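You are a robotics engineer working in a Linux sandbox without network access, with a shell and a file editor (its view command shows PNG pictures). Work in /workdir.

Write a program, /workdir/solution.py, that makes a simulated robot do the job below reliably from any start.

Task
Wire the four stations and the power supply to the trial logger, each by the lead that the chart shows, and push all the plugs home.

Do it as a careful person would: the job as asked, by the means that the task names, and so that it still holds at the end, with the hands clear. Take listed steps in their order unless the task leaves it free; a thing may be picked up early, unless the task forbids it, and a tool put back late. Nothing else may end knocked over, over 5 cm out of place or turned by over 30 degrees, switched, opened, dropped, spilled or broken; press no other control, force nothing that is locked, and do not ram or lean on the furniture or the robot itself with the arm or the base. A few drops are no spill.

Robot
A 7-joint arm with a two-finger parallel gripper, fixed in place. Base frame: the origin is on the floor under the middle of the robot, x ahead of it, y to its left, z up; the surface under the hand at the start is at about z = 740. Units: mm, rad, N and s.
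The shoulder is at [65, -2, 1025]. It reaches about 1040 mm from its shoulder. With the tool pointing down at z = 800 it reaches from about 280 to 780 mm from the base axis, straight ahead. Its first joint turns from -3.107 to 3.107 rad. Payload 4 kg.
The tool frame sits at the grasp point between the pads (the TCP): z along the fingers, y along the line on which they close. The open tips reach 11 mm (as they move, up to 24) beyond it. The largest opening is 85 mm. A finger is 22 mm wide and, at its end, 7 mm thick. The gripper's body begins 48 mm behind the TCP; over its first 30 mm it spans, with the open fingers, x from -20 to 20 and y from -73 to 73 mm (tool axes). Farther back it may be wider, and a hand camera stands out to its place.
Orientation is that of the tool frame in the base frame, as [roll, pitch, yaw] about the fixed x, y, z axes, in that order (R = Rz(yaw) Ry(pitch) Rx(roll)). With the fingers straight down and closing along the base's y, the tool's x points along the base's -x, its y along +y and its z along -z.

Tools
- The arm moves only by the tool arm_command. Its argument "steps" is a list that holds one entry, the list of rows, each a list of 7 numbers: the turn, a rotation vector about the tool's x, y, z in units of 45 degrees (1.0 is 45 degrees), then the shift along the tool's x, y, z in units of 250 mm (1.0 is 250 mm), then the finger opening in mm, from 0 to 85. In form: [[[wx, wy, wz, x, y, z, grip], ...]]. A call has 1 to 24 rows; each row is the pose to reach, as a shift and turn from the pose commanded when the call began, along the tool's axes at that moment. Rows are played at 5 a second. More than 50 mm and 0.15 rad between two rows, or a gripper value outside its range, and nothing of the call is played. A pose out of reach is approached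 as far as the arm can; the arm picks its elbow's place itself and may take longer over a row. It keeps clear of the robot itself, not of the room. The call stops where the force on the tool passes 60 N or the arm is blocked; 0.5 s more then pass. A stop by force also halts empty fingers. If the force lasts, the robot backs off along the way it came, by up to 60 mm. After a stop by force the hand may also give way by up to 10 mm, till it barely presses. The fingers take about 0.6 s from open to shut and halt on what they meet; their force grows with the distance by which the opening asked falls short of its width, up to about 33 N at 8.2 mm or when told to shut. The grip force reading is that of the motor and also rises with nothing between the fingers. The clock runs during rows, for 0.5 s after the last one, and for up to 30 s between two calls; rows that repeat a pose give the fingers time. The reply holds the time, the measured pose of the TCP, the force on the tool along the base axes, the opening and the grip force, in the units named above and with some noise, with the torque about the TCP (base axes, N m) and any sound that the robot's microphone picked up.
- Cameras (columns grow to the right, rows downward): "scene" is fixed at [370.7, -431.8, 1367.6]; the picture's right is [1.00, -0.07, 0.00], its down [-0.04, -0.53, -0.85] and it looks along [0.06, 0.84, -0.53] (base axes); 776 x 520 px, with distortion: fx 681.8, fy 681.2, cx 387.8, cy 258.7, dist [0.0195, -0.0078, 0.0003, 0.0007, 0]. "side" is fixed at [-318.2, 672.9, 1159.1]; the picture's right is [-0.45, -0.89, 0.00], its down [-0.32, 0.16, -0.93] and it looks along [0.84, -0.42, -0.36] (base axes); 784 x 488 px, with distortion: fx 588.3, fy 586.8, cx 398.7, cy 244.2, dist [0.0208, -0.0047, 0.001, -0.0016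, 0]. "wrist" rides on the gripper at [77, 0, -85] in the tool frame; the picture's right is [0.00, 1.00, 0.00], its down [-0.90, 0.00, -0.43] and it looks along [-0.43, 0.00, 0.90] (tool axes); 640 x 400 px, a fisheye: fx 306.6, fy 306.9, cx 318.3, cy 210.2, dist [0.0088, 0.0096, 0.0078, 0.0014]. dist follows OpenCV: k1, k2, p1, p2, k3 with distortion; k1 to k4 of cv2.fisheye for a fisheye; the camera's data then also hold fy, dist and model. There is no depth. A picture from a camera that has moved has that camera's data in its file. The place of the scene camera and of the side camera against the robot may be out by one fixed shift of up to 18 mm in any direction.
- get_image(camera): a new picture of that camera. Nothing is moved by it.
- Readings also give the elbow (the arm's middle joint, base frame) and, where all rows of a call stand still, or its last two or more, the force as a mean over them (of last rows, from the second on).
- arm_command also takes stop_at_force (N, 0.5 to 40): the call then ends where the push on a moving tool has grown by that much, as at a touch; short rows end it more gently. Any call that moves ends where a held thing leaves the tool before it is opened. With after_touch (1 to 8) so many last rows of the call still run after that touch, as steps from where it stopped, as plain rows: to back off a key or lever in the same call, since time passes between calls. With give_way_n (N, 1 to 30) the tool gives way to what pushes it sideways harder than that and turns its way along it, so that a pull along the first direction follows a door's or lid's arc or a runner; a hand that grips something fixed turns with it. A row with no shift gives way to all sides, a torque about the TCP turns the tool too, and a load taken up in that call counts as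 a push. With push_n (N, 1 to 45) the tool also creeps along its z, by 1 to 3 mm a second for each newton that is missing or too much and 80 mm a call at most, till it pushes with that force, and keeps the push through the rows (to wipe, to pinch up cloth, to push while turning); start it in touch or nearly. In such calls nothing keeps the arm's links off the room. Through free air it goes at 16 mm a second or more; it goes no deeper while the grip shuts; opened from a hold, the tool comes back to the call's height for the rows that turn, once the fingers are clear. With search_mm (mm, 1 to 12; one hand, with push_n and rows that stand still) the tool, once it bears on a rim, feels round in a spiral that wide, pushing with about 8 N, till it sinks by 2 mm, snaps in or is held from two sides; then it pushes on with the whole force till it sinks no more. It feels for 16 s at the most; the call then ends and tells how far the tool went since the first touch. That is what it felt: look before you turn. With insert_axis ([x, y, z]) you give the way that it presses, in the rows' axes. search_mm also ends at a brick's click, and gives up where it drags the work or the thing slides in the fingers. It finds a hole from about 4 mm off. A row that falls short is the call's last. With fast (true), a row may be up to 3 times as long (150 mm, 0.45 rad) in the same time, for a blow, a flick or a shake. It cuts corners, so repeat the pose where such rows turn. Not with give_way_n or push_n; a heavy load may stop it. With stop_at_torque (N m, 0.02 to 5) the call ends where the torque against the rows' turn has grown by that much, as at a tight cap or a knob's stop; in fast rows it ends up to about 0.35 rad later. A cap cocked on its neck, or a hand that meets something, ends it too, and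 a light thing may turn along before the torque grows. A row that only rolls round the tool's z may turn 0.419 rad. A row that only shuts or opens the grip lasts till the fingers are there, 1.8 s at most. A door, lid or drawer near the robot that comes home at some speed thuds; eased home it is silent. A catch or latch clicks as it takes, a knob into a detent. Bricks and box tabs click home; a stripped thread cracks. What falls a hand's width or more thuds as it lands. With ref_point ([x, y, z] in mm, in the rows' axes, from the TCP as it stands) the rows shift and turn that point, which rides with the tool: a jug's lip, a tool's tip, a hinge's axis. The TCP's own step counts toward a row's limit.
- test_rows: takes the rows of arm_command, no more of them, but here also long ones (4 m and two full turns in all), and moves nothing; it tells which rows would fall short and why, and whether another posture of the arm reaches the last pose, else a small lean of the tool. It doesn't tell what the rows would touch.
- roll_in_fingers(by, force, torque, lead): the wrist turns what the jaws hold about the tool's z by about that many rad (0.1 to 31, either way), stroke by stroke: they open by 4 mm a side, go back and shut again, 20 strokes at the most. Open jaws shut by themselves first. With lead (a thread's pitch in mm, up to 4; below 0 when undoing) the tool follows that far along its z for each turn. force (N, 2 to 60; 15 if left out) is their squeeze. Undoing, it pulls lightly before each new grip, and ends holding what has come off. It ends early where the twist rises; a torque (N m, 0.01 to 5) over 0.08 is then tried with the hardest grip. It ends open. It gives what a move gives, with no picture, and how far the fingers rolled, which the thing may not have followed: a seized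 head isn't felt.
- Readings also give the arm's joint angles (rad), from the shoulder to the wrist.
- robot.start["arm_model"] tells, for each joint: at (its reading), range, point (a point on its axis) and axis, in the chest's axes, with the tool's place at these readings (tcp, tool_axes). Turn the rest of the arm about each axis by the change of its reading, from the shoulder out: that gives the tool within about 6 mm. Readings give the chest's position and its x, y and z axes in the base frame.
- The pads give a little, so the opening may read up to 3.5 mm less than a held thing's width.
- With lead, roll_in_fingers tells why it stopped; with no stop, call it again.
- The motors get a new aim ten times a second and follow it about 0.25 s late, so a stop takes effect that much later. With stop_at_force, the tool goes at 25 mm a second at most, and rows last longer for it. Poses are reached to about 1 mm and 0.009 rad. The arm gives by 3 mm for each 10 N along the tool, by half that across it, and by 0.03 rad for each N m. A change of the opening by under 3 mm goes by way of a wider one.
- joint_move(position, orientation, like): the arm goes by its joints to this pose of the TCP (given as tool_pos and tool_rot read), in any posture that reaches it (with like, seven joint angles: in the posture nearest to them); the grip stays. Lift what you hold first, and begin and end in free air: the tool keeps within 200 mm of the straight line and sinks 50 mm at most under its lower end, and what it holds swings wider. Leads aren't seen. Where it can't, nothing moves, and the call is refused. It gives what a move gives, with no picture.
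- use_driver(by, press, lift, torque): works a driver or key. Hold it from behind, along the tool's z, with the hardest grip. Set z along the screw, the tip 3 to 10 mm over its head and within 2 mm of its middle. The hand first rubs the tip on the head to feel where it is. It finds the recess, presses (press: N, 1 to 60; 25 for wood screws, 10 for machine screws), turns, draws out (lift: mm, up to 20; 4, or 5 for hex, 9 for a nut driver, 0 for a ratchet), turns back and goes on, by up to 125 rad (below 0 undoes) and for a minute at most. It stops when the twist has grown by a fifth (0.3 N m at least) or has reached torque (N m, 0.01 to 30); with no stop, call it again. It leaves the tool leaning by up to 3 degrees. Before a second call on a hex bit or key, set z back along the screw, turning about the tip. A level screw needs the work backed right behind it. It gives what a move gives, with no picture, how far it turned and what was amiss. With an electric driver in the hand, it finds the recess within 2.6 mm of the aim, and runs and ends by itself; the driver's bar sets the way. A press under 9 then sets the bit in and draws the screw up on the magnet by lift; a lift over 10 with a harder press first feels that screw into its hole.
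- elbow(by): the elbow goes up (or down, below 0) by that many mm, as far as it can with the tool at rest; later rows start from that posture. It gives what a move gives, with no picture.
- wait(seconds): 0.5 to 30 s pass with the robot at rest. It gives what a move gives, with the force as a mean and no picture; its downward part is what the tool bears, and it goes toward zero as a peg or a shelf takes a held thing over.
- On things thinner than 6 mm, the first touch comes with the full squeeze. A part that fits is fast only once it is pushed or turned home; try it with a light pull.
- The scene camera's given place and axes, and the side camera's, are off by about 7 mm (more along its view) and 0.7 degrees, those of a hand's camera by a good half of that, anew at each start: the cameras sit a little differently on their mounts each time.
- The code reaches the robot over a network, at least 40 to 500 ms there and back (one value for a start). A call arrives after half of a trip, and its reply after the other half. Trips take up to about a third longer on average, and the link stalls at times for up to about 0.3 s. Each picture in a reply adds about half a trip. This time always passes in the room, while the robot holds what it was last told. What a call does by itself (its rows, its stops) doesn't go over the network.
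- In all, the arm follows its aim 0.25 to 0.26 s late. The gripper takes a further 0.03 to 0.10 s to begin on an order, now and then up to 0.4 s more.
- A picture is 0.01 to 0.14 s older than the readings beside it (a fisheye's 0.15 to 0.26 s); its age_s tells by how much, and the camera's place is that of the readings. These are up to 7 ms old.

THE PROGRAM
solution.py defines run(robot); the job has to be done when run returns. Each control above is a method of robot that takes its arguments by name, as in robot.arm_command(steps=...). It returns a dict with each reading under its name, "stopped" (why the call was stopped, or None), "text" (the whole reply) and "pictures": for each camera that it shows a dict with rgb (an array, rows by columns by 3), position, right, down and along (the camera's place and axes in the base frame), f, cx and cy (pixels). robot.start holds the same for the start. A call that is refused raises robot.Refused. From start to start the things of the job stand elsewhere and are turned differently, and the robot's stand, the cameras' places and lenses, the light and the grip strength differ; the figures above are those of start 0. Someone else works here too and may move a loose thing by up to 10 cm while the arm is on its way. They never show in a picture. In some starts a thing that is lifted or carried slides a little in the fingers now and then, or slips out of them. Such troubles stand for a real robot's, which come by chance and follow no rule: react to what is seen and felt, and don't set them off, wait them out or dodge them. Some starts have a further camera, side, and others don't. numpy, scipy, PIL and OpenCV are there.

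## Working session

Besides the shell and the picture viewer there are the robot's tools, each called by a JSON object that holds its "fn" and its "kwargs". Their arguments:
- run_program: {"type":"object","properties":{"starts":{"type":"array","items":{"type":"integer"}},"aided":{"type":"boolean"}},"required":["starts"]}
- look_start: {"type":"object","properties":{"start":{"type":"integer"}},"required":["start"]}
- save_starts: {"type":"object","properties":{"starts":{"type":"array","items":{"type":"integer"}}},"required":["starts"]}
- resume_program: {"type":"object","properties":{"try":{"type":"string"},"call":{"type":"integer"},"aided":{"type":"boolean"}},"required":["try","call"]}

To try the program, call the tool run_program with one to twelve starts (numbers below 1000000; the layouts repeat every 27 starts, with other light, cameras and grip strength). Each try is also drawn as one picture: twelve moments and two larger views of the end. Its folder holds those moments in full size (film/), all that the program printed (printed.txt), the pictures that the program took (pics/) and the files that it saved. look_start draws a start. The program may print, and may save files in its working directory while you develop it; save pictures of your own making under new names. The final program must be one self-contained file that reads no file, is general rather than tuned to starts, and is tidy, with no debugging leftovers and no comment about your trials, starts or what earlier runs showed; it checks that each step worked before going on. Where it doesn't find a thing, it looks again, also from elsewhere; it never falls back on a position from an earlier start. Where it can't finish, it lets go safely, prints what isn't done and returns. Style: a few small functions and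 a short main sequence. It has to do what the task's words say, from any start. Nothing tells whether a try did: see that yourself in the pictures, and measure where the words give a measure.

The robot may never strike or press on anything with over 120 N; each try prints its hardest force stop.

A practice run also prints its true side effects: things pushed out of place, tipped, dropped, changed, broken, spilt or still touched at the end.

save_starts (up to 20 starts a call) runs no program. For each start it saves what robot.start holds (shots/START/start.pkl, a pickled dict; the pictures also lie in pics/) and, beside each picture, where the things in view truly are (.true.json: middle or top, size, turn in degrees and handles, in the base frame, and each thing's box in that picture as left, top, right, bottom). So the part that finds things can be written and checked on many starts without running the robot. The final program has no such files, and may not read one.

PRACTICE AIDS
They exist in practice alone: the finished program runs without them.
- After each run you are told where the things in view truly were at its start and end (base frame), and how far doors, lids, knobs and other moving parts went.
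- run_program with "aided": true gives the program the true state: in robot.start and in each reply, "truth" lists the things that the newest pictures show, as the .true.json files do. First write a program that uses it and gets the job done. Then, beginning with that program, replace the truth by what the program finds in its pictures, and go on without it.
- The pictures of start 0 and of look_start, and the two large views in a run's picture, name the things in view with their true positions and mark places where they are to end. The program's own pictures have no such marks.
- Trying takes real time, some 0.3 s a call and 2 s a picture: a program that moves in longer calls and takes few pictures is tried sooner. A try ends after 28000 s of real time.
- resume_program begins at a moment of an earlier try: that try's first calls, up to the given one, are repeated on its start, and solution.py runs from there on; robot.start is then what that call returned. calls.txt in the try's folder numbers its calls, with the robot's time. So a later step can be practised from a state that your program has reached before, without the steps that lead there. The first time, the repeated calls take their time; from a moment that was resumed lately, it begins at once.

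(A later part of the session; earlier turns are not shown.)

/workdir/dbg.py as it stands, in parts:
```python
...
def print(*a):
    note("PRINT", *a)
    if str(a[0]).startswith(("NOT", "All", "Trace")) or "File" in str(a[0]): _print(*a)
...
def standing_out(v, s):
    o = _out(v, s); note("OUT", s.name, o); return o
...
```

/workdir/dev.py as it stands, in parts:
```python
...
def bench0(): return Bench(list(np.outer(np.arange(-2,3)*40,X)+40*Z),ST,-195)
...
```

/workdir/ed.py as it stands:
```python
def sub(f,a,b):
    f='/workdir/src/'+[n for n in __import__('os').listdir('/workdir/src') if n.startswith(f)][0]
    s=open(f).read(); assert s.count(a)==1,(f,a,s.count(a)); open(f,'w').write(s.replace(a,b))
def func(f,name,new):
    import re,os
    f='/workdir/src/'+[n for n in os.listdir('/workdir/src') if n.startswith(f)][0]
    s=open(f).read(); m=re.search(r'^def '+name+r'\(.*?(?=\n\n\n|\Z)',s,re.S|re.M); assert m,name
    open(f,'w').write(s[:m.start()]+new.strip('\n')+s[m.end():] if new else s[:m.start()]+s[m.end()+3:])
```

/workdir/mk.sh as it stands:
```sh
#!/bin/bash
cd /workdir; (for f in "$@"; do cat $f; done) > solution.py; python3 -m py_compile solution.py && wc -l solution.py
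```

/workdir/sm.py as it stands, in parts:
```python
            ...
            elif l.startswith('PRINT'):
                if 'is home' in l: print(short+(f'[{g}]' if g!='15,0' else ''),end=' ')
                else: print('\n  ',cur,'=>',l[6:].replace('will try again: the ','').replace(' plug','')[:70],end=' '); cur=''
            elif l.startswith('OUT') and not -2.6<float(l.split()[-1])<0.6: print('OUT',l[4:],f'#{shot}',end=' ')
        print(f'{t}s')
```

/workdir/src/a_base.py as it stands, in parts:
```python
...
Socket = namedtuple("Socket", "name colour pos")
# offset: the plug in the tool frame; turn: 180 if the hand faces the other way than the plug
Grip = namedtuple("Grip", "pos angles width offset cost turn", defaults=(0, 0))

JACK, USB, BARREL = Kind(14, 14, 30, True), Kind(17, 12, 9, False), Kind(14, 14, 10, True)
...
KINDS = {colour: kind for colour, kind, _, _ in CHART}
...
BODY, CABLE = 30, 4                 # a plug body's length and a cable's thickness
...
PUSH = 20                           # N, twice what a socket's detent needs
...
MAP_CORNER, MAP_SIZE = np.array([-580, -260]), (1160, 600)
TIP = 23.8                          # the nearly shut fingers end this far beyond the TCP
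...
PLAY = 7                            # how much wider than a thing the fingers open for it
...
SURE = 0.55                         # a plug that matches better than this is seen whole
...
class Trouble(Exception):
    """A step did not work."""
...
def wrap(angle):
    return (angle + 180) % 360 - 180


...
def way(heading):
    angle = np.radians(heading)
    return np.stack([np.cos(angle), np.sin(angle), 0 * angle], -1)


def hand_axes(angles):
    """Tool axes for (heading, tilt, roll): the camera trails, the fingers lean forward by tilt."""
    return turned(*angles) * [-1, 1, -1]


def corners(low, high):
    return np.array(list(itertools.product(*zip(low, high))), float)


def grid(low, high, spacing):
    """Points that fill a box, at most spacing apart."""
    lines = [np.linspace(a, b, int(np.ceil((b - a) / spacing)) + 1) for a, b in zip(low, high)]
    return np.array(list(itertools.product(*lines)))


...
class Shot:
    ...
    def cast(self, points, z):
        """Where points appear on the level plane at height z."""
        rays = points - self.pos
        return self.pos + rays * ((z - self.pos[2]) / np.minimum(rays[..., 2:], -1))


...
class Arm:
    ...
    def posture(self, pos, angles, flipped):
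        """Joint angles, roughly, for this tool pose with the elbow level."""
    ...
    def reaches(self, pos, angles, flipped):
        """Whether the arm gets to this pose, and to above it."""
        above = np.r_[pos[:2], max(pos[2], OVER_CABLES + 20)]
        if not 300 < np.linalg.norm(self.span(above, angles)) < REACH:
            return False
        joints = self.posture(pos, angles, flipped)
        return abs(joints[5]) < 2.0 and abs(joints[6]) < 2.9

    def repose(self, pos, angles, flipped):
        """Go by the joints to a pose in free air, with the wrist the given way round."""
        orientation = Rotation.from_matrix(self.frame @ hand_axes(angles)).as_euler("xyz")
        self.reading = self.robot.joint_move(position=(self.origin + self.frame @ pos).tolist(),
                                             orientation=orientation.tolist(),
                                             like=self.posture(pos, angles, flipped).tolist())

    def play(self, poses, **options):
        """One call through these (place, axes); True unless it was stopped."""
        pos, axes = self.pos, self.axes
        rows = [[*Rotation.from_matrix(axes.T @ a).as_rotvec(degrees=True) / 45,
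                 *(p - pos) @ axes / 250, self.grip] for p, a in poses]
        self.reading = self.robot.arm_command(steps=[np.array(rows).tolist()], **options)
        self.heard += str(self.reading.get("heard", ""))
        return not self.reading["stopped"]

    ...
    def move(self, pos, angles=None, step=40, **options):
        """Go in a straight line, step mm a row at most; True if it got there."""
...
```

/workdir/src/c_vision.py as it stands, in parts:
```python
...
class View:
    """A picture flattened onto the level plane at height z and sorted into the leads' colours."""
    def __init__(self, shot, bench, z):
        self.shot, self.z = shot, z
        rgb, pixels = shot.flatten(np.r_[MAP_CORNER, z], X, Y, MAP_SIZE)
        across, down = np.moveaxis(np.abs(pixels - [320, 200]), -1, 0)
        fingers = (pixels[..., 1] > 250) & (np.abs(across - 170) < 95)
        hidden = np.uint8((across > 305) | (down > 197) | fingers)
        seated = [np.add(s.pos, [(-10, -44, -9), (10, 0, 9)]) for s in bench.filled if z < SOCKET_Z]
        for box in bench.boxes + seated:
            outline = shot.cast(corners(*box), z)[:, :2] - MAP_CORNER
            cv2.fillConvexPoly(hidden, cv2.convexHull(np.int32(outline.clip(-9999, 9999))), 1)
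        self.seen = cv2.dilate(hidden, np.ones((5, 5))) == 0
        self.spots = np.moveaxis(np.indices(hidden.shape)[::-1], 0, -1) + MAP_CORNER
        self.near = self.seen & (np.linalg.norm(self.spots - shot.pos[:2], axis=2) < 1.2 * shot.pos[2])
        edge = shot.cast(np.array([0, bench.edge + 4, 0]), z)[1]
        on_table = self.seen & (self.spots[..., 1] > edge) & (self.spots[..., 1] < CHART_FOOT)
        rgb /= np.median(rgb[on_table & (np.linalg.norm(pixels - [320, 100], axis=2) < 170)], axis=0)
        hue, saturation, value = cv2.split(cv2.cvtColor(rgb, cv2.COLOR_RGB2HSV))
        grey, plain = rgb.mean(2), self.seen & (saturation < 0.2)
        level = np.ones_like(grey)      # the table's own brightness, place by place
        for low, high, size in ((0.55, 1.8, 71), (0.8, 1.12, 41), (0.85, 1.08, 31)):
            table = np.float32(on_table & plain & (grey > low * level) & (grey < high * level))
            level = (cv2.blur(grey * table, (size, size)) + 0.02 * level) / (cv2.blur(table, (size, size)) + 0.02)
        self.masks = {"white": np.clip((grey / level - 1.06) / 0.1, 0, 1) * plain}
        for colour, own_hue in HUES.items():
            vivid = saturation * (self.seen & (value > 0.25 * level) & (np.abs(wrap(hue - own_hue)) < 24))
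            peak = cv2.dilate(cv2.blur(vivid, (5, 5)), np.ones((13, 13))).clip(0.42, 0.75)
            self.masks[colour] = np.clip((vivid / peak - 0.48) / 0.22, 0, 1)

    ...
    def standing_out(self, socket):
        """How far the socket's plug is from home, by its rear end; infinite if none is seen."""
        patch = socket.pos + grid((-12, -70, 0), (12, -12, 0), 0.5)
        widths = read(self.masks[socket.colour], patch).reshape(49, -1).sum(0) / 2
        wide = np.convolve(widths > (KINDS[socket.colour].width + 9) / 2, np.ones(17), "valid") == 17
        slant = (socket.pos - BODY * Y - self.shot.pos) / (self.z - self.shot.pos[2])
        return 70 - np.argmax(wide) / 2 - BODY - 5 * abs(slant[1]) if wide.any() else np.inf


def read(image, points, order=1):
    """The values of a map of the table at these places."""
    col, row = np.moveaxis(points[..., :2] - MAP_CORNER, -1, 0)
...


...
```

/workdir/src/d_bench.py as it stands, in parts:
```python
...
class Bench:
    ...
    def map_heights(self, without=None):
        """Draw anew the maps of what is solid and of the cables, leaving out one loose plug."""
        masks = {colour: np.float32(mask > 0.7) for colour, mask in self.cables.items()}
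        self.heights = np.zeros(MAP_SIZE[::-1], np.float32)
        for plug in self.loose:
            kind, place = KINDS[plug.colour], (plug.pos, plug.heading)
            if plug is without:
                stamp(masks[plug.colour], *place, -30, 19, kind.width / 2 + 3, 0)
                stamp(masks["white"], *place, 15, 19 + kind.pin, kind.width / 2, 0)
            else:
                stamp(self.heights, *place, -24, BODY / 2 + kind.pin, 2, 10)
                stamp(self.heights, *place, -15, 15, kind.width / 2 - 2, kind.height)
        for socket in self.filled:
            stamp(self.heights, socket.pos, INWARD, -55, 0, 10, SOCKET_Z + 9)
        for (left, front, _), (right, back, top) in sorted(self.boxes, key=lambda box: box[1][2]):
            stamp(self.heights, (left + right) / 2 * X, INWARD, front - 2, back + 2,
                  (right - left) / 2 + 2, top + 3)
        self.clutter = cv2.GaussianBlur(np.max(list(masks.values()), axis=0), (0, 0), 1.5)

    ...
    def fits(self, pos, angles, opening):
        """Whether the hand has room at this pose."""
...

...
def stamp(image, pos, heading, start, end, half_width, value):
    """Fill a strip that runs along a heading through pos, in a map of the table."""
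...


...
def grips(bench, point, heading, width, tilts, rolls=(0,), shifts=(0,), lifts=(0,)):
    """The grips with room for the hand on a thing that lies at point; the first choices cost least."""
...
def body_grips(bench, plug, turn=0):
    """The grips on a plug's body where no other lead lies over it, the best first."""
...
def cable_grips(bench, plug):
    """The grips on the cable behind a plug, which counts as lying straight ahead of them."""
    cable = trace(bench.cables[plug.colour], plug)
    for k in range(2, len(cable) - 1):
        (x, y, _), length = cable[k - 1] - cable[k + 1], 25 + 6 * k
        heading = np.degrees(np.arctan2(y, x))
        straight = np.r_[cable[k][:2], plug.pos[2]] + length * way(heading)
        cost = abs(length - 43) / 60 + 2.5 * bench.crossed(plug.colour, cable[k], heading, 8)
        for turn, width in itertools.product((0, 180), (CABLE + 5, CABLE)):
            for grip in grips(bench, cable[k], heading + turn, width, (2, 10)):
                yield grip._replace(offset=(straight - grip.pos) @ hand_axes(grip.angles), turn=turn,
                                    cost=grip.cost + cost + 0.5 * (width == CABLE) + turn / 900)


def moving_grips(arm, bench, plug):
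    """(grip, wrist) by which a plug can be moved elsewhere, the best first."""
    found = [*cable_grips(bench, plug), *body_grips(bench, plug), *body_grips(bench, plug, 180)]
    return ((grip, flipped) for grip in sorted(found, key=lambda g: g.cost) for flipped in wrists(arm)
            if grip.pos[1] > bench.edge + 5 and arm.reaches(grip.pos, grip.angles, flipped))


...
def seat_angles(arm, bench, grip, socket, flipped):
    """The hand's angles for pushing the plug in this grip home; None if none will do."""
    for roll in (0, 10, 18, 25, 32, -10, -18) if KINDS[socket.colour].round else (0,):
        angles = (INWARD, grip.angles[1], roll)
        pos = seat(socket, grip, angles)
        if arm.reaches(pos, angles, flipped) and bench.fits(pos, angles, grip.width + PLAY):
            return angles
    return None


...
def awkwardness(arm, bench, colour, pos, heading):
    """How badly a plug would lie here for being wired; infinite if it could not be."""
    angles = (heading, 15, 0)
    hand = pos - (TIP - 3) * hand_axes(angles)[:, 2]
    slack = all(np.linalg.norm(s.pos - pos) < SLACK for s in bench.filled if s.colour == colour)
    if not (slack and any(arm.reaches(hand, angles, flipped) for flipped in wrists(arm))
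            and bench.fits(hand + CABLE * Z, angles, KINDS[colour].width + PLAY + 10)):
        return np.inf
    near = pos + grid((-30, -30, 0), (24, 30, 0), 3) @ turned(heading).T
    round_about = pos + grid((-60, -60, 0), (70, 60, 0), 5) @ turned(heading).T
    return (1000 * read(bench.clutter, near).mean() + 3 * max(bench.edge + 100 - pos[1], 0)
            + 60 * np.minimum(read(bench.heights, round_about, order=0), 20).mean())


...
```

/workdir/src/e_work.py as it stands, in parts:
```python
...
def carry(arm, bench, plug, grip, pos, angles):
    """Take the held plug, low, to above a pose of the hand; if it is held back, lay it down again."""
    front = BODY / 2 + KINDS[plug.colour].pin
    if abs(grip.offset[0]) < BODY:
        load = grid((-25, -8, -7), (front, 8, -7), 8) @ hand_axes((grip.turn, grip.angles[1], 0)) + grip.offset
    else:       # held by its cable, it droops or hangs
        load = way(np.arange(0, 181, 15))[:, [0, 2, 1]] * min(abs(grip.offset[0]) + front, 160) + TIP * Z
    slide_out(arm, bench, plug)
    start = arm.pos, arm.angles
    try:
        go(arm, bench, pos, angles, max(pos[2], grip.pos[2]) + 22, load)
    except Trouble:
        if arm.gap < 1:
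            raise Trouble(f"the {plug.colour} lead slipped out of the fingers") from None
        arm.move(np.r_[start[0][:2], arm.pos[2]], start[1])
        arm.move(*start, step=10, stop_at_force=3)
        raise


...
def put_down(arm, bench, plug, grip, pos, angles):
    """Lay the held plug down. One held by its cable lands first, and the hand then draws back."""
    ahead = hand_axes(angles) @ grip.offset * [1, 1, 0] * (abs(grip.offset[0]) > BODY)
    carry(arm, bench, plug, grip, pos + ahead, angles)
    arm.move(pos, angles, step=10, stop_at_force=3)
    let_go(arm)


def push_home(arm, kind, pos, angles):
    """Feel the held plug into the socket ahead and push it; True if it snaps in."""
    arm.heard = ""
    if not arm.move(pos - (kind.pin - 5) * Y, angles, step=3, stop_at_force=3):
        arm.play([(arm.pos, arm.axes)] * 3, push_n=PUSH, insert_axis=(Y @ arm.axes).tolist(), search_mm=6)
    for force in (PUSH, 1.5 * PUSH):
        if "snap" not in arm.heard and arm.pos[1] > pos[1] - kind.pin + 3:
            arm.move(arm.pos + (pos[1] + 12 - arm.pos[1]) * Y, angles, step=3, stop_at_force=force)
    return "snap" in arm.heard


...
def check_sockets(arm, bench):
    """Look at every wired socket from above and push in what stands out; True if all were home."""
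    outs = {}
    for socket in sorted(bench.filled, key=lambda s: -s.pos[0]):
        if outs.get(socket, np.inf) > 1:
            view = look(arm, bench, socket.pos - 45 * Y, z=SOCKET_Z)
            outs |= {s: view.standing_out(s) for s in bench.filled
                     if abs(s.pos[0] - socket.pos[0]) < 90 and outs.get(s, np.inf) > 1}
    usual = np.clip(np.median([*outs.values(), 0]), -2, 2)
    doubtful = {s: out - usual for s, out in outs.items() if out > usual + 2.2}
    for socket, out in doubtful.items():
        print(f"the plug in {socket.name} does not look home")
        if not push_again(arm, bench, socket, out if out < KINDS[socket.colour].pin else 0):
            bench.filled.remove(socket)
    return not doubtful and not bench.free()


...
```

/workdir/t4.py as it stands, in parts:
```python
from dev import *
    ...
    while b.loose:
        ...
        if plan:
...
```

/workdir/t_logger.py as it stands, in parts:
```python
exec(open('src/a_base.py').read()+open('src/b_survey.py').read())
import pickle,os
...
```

{"fn": "run_program", "kwargs": {"starts": [217,203]}}

```text
start 217: the program ran to its end; ended at 81 s after 7 calls; force stops 0; side effects: none; picture: runs/016_start217/film.png
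truly, at the start (base frame, mm): red lead middle [226.0, 508.0, 743.0]; red plug middle [327.0, 391.0, 747.0], turned -136.0 degrees; red plug middle [354.0, 408.0, 747.0], turned -134.0 degrees; yellow lead middle [227.0, 642.0, 742.0]; yellow plug middle [304.0, 503.0, 747.0], turned -145.0 degrees; yellow plug middle [333.0, 523.0, 747.0], turned -145.0 degrees; green lead middle [220.0, 445.0, 743.0]; green plug middle [301.0, 306.0, 747.0], turned -145.0 degrees; green plug middle [327.0, 331.0, 747.0], turned -136.0 degrees; blue lead middle [548.0, 95.0, 742.0]; blue plug middle [421.0, 173.0, 746.0], turned 51.0 degrees; blue plug middle [444.0, 201.0, 746.0], turned 51.0 degrees; white lead middle [526.0, 199.0, 742.0]; white plug middle [387.0, 250.0, 747.0], turned 63.0 degrees; white plug middle [403.0, 282.0, 747.0], turned 63.0 degrees
truly, at the end (base frame, mm): red lead middle [226.0, 508.0, 743.0]; red plug middle [327.0, 391.0, 747.0], turned -136.0 degrees; red plug middle [354.0, 408.0, 747.0], turned -134.0 degrees; yellow lead middle [227.0, 642.0, 742.0]; yellow plug middle [304.0, 503.0, 747.0], turned -145.0 degrees; yellow plug middle [333.0, 523.0, 747.0], turned -145.0 degrees; green lead middle [220.0, 445.0, 743.0]; green plug middle [301.0, 306.0, 747.0], turned -145.0 degrees; green plug middle [327.0, 331.0, 747.0], turned -136.0 degrees; blue lead middle [548.0, 95.0, 742.0]; blue plug middle [421.0, 173.0, 746.0], turned 51.0 degrees; blue plug middle [444.0, 201.0, 746.0], turned 51.0 degrees; white lead middle [526.0, 199.0, 742.0]; white plug middle [387.0, 250.0, 747.0], turned 63.0 degrees; white plug middle [403.0, 282.0, 747.0], turned 63.0 degrees
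a ok [-0.2  1.  -2.   2.  -1.8 -1.5 -1.1] 11.0
flip0 ok [-0.   1.1 -2.   1.8  1.2  1.7  1.9] 22.6
flip1 refused it found no way there; nothing moved [-0.1  1.5 -1.6  1.8 -1.6 -1.8 -1.1]
flip2 ok [-0.1  1.  -2.   1.7 -2.  -1.7 -0.8] 39.5
flip3 ok [-0.   1.1 -2.   1.7  1.2  1.8  1.9] 52.0
flip4 ok [-0.1  1.  -2.   1.7 -2.  -1.7 -1. ] 67.2
flip5 ok [-0.1  1.  -2.   1.7  1.1  1.8  2.3] 80.6

start 203: the program ran to its end; ended at 103 s after 7 calls; force stops 0; side effects: none; picture: runs/016_start203/film.png
truly, at the start (base frame, mm): red lead middle [292.0, 418.0, 744.0]; red plug middle [418.0, 301.0, 747.0], turned -134.0 degrees; red plug middle [413.0, 348.0, 747.0], turned -138.0 degrees; yellow lead middle [250.0, 533.0, 742.0]; yellow plug middle [369.0, 431.0, 747.0], turned -121.0 degrees; yellow plug middle [391.0, 458.0, 747.0], turned -121.0 degrees; green lead middle [279.0, 372.0, 742.0]; green plug middle [364.0, 237.0, 747.0], turned -141.0 degrees; green plug middle [392.0, 260.0, 747.0], turned -141.0 degrees; blue lead middle [540.0, 81.0, 743.0]; blue plug middle [415.0, 171.0, 746.0], turned 49.0 degrees; blue plug middle [448.0, 191.0, 746.0], turned 45.0 degrees; white lead middle [632.0, 58.0, 743.0]; white plug middle [545.0, 167.0, 747.0], turned 28.0 degrees; white plug middle [564.0, 198.0, 747.0], turned 33.0 degrees
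truly, at the end (base frame, mm): red lead middle [292.0, 418.0, 744.0]; red plug middle [418.0, 301.0, 747.0], turned -134.0 degrees; red plug middle [413.0, 348.0, 747.0], turned -138.0 degrees; yellow lead middle [250.0, 533.0, 742.0]; yellow plug middle [369.0, 431.0, 747.0], turned -121.0 degrees; yellow plug middle [391.0, 458.0, 747.0], turned -121.0 degrees; green lead middle [279.0, 372.0, 742.0]; green plug middle [364.0, 237.0, 747.0], turned -141.0 degrees; green plug middle [392.0, 260.0, 747.0], turned -141.0 degrees; blue lead middle [540.0, 81.0, 743.0]; blue plug middle [415.0, 171.0, 746.0], turned 49.0 degrees; blue plug middle [448.0, 191.0, 746.0], turned 45.0 degrees; white lead middle [632.0, 58.0, 743.0]; white plug middle [545.0, 167.0, 747.0], turned 28.0 degrees; white plug middle [564.0, 198.0, 747.0], turned 33.0 degrees
a ok [-0.3  1.  -2.   2.  -1.9 -1.5 -1.1] 10.8
flip0 ok [-0.1  1.1 -2.   1.8  1.2  1.7  1.9] 22.9
flip1 ok [-0.2  1.  -2.   1.8 -2.  -1.7 -1. ] 39.7
flip2 ok [-0.2  1.1 -2.   1.8  1.1  1.7  2.3] 53.8
flip3 ok [-0.1  1.  -2.   1.8 -2.  -1.7 -1.2] 70.5
flip4 ok [-0.2  1.  -2.1  1.7  1.2  1.8  2.1] 84.8
flip5 ok [-0.2  1.  -2.   1.7 -2.1 -1.7 -0.8] 103.2
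```

```bash
cd /workdir && python3 - <<'E'
from ed import *
s=open('src/a_base.py').read()
a=s.index('    def repose'); b=s.index('    def play')
s=s[:a]+'''    def twists(self, start, end, flipped):
        """Whether the last joint has to go the long way round from one pose to the other."""
        needed = np.degrees(self.posture(*end, flipped)[6] - self.posture(*start, flipped)[6])
        return abs(needed - wrap(end[1][0] - start[1][0])) > 180

    def repose(self, pos, angles, flipped):
        """Go by the joints to about this pose in free air, with the wrist the given way round."""
        for attempt in range(12):
            place = pos + attempt % 4 * 12 * Z
            aim = np.add(angles, ((0, 12, -12)[attempt % 3], 0, 0))
            with contextlib.suppress(self.robot.Refused):
                self.reading = self.robot.joint_move(
                    position=(self.origin + self.frame @ place).tolist(),
                    orientation=Rotation.from_matrix(self.frame @ hand_axes(aim)).as_euler("xyz").tolist(),
                    like=self.posture(place, aim, flipped).tolist())
                return
            if attempt % 4 == 3:    # set out from somewhere else
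                self.move((self.pos + pos) / 2 + 20 * Z)
        raise Trouble("the arm found no way to turn its wrist over")

'''+s[b:]
open('src/a_base.py','w').write(s)
sub('a','''# offset: the plug in the tool frame; turn: 180 if the hand faces the other way than the plug
Grip = namedtuple("Grip", "pos angles width offset cost turn", defaults=(0, 0))''','''# offset: the plug in the tool frame; turn: 180 if the hand faces the other way; limp: on the cable
Grip = namedtuple("Grip", "pos angles width offset cost turn limp", defaults=(0, 0, False))''')
sub('c','''        for box in bench.boxes + seated:
            outline = shot.cast(corners(*box), z)[:, :2] - MAP_CORNER
''','''        for (left, front, bottom), high in bench.boxes + seated:
            outline = shot.cast(corners((left, front, max(bottom, z)), high), z)[:, :2] - MAP_CORNER
''')
sub('c','''        widths = read(self.masks[socket.colour], patch).reshape(49, -1).sum(0) / 2
''','''        seen = read(self.masks[socket.colour], patch).reshape(49, -1)
        widths = cv2.morphologyEx(np.pad(seen, ((20, 20), (0, 0))), cv2.MORPH_CLOSE, np.ones((15, 1))).sum(0) / 2
''')
sub('d','''            if plug is without:
                stamp(masks[plug.colour], *place, -30, 19, kind.width / 2 + 3, 0)
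                stamp(masks["white"], *place, 15, 19 + kind.pin, kind.width / 2, 0)
            else:
''','''            if plug is without or plug.score > SURE:
                stamp(masks[plug.colour], *place, -26, 19, kind.width / 2 + 3, 0)
                stamp(masks["white"], *place, 15, 19 + kind.pin, kind.width / 2, 0)
            if plug is not without:
''')
sub('d','''                                    cost=grip.cost + cost + 0.5 * (width == CABLE) + turn / 900)
''','''                                    cost=grip.cost + cost + 0.5 * (width == CABLE), limp=True)


def pin_grips(bench, plug):
    """The grips on a plug's pin, if that is a long one."""
    pin = plug.pos + (BODY + 3) * way(plug.heading)
    for turn in (0, 180) if KINDS[plug.colour] is JACK and plug.score > SURE else ():
        for grip in grips(bench, pin, plug.heading + turn, 10, (8, 2, 15), (0, 7, -7, 13, -13)):
            offset = (plug.pos - grip.pos) @ hand_axes(grip.angles)
            yield grip._replace(offset=offset, turn=turn, cost=grip.cost + 1)
''')
sub('d','''    found = [*cable_grips(bench, plug), *body_grips(bench, plug), *body_grips(bench, plug, 180)]
''','''    found = [*cable_grips(bench, plug), *pin_grips(bench, plug),
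             *body_grips(bench, plug), *body_grips(bench, plug, 180)]
''')
sub('d','''        if arm.reaches(pos, angles, flipped) and bench.fits(pos, angles, grip.width + PLAY):
            return angles
    return None''','''        if arm.reaches(pos, angles, flipped) and bench.fits(pos, angles, grip.width + PLAY):
            return None if arm.twists(grip[:2], (pos, angles), flipped) else angles
    return None''')
sub('d','''                and arm.reaches(pos, angles, flipped) \\
''','''                and arm.reaches(pos, angles, flipped) and not arm.twists(grip[:2], (pos, angles), flipped) \\
''')
sub('d','''    return (1000 * read(bench.clutter, near).mean() + 3 * max(bench.edge + 100 - pos[1], 0)
''','''    covered = np.maximum(read(bench.clutter, near), read(bench.heights, near, order=0) > 0)
    return (1000 * covered.mean() + 3 * max(bench.edge + 100 - pos[1], 0)
''')
sub('e','''    if abs(grip.offset[0]) < BODY:
        load = grid((-25, -8, -7), (front, 8, -7), 8) @ hand_axes((grip.turn, grip.angles[1], 0)) + grip.offset
    else:       # held by its cable, it droops or hangs
        load = way(np.arange(0, 181, 15))[:, [0, 2, 1]] * min(abs(grip.offset[0]) + front, 160) + TIP * Z
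''','''    if grip.limp:       # it may droop or hang
        load = way(np.arange(0, 181, 15))[:, [0, 2, 1]] * min(abs(grip.offset[0]) + front, 160) + TIP * Z
    else:
        load = grid((-25, -8, -7), (front, 8, -7), 8) @ hand_axes((grip.turn, grip.angles[1], 0)) + grip.offset
''')
sub('e',"* (abs(grip.offset[0]) > BODY)","* grip.limp")
func('e','push_home','''
def push_home(arm, socket, pos, angles):
    """Feel the held plug into the socket ahead and push it; True if it snaps in."""
    pin, arm.heard = KINDS[socket.colour].pin, ""
    if not arm.move(pos - (pin - 5) * Y, angles, step=3, stop_at_force=3):
        arm.play([(arm.pos, arm.axes)] * 3, push_n=PUSH / 2, insert_axis=(Y @ arm.axes).tolist(), search_mm=6)
        rise, short = arm.pos[2] - pos[2], pos[1] - arm.pos[1]
        if short > pin - 2:
            return False
        if pin == JACK.pin and rise > 1.5:      # the long pin points down and would jam
            level = np.add(angles, (0, np.degrees(rise / pin), 0))
            pos, angles = socket.pos + hand_axes(level) @ ((pos - socket.pos) @ hand_axes(angles)), level
            arm.move(np.r_[arm.pos[0], pos[1] - short, pos[2]], angles)
    for force in (PUSH, 1.5 * PUSH):
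        if "snap" not in arm.heard:
            arm.move(arm.pos + (pos[1] + 12 - arm.pos[1]) * Y, angles, step=3, stop_at_force=force)
    return "snap" in arm.heard
''')
sub('e','push_home(arm, kind, pos, angles):\n            bench','push_home(arm, socket, pos, angles):\n            bench')
sub('e','''        if outs.get(socket, np.inf) > 1:''','''        if not -3 < outs.get(socket, np.inf) < 1:''')
sub('e','''abs(s.pos[0] - socket.pos[0]) < 90 and outs.get(s, np.inf) > 1}''','''abs(s.pos[0] - socket.pos[0]) < 90 and not -3 < outs.get(s, np.inf) < 1}''')
E
cat > t6.py <<'E'
from dev import *
b=bench0()
for R in sys.argv[1:]:
    out=[]
    for f in sorted(glob.glob(R+'/s*.pkl')):
        if 'check' in pickle.load(open(f,'rb'))['who']:
            s=load(f); v=View(s,b,40)
            out.append(' '.join(f'{k.name[0]+k.name[-1]}{v.standing_out(k):.1f}' for k in b.sockets if abs(k.pos[0]-s.pos[0])<(90 if k.pos[0]<380 else 160)))
    print(R[5:],' | '.join(out[:7]))
E
python3 t6.py runs/015_start{219,208,200,201,210,213,207,221,215} runs/014_start{12,1,7}; python3 t11.py 015_223:45 014_7:45 014_21:61 015_210:79 014_19:56 015_207:23
```

```text
015_start219 RR-3.2 PR-3.2 | RR-2.3 PRinf | FE-2.3 | C3-2.2 DA-1.7 DN-1.2 | C1-1.2 C2-1.2 C3-1.2 DA-1.2 | RY-0.3 | TH-0.8
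015_start208 RR-1.8 PR-1.8 | RR-1.4 PRinf | FE-1.8 | C3-1.2 DA-0.7 DN-0.7 | C1-1.8 C2-1.3 C3-1.8 DA-1.3 | RY-1.2 | TH-1.8
015_start200 PRinf | RR-1.8 PRinf | FE-2.3 | C3-1.8 DA-1.3 DN-1.3 | C124.2 C2-1.3 C3-1.3 DA-0.8 | RY-0.8 | TH-1.3
015_start201 PR-1.4 | RR-1.4 PRinf | FE-1.3 | C3-1.2 DA-0.7 DN-1.2 | C1-0.9 C2-1.4 C3-1.9 DA-0.4 | RY-1.9 | TH-1.8
015_start210 RR-1.2 PR-0.2 | RR-0.8 PRinf | FE-1.3 | C3-1.4 DA0.6 DN-0.9 | C1-1.9 C2-1.4 C3-1.9 DA0.6 | RY-1.9 | TH-2.4
015_start213 PR-1.7 | RR-1.9 PRinf | FE-2.5 | C3-1.9 DA-1.4 DN-0.9 | C1-1.9 C2-1.4 C3-1.4 DA-1.4 | RY-1.5 | TH-1.9
015_start207 PR-2.3 | RR-2.3 PRinf | FE-2.4 | C3-1.9 DA-1.4 DN-1.4 | C1-1.5 C2-1.0 C3-1.5 DA-1.0 | RY-1.4 | TH-1.4
015_start221 RR-3.0 PR-2.5 | RR-1.4 PRinf | FE-2.3 | C3-2.4 DA-1.9 DN-1.4 | C1-1.9 C2-1.9 C3-1.9 DA-1.4 | RY-1.4 | TH-1.4
015_start215 RR-2.3 PR-4.8 | RR-0.6 PRinf | FE-7.8 | C3-1.4 DA-1.4 DN-1.4 | C1-1.9 C2-1.4 C3-1.9 DA-1.4 | RY-2.3 | TH-2.8
014_start12 RR-3.0 PRinf | C1-0.6 C2-1.1 C3-2.1 DA-0.1 DN-0.6 | TH-0.0 RY-0.0 | TH-0.1 | RR-3.1 PR-3.1
014_start1 RR-1.1 PRinf | C120.8 C2-1.2 C3-1.2 DA-1.2 DN-0.2 | TH-1.6 RY-1.1 | C120.9 C2-1.1 C3-0.6 | PR-1.1 | RR-1.2 PRinf | C120.4 C2-1.1 C3-1.1 DA-0.6 DN-0.6
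014_start7 FE-1.8 RR-1.3 PRinf | C1-1.1 C2-1.1 C3-1.6 DA-0.6 DN-0.6 | TH-1.1 RY-1.1 | RR-1.8 PRinf
015_223:45 trace 36  pinch [231.9   8.    0. ] L-33 w10 1.0 0.3s 1.2s
014_7:45 trace 36  pinch [214.4   2.    0. ] L-33 w10 1.1 0.2s 1.3s
014_21:61 trace 36  pinch [216.4   8.    0. ] L-33 w10 1.0 0.3s 1.6s
015_210:79 trace 36  pinch [65.4 10.   0. ] L-126 w9 2.1 0.3s 2.3s
014_19:56 trace 9  pinch [270.4   2.    0. ] L67 w9 4.0 0.2s 0.6s
015_207:23 trace 36  pinch [168.3   2.    0. ] L-109 w9 1.4 0.3s 1.6s
```

```bash
cd /workdir && python3 - <<'E'
from ed import *
sub('c','5 * abs(slant[1])','3 * abs(slant[1])')
E
sed -i "s/not -2.6<float(l.split()\[-1\])<0.6: print('OUT',l\[4:\]/not -3.6<float(l.split()[-1])<0.9: print('OUT',l[4:18]/; s/print(short+(f'\[{g}\]' if g!='15,0' else ''),end=' ')/print(short+(f'[{g}]' if g!='15,0' else ''),end=' '); cur=''/" sm.py; python3 t4.py 0 7 19; ./mk.sh src/*.py dbg.py
```

```text
0 11s  wl wP[8,13] bl bR gF~ gl~ rT~ rl~[8,-19] yl~ yR~[8,-19]
7 14s  wPr18 wl[8,19] bl[15,7] bR gF gl rT rl[8,-19] yl[2,0] yR[2,-7]r18
19 15s  wP bl[15,0] bR wl gF~ rT~ rl~ gl~ yR~ **yC(-38,-23,20)
1125 solution.py
```

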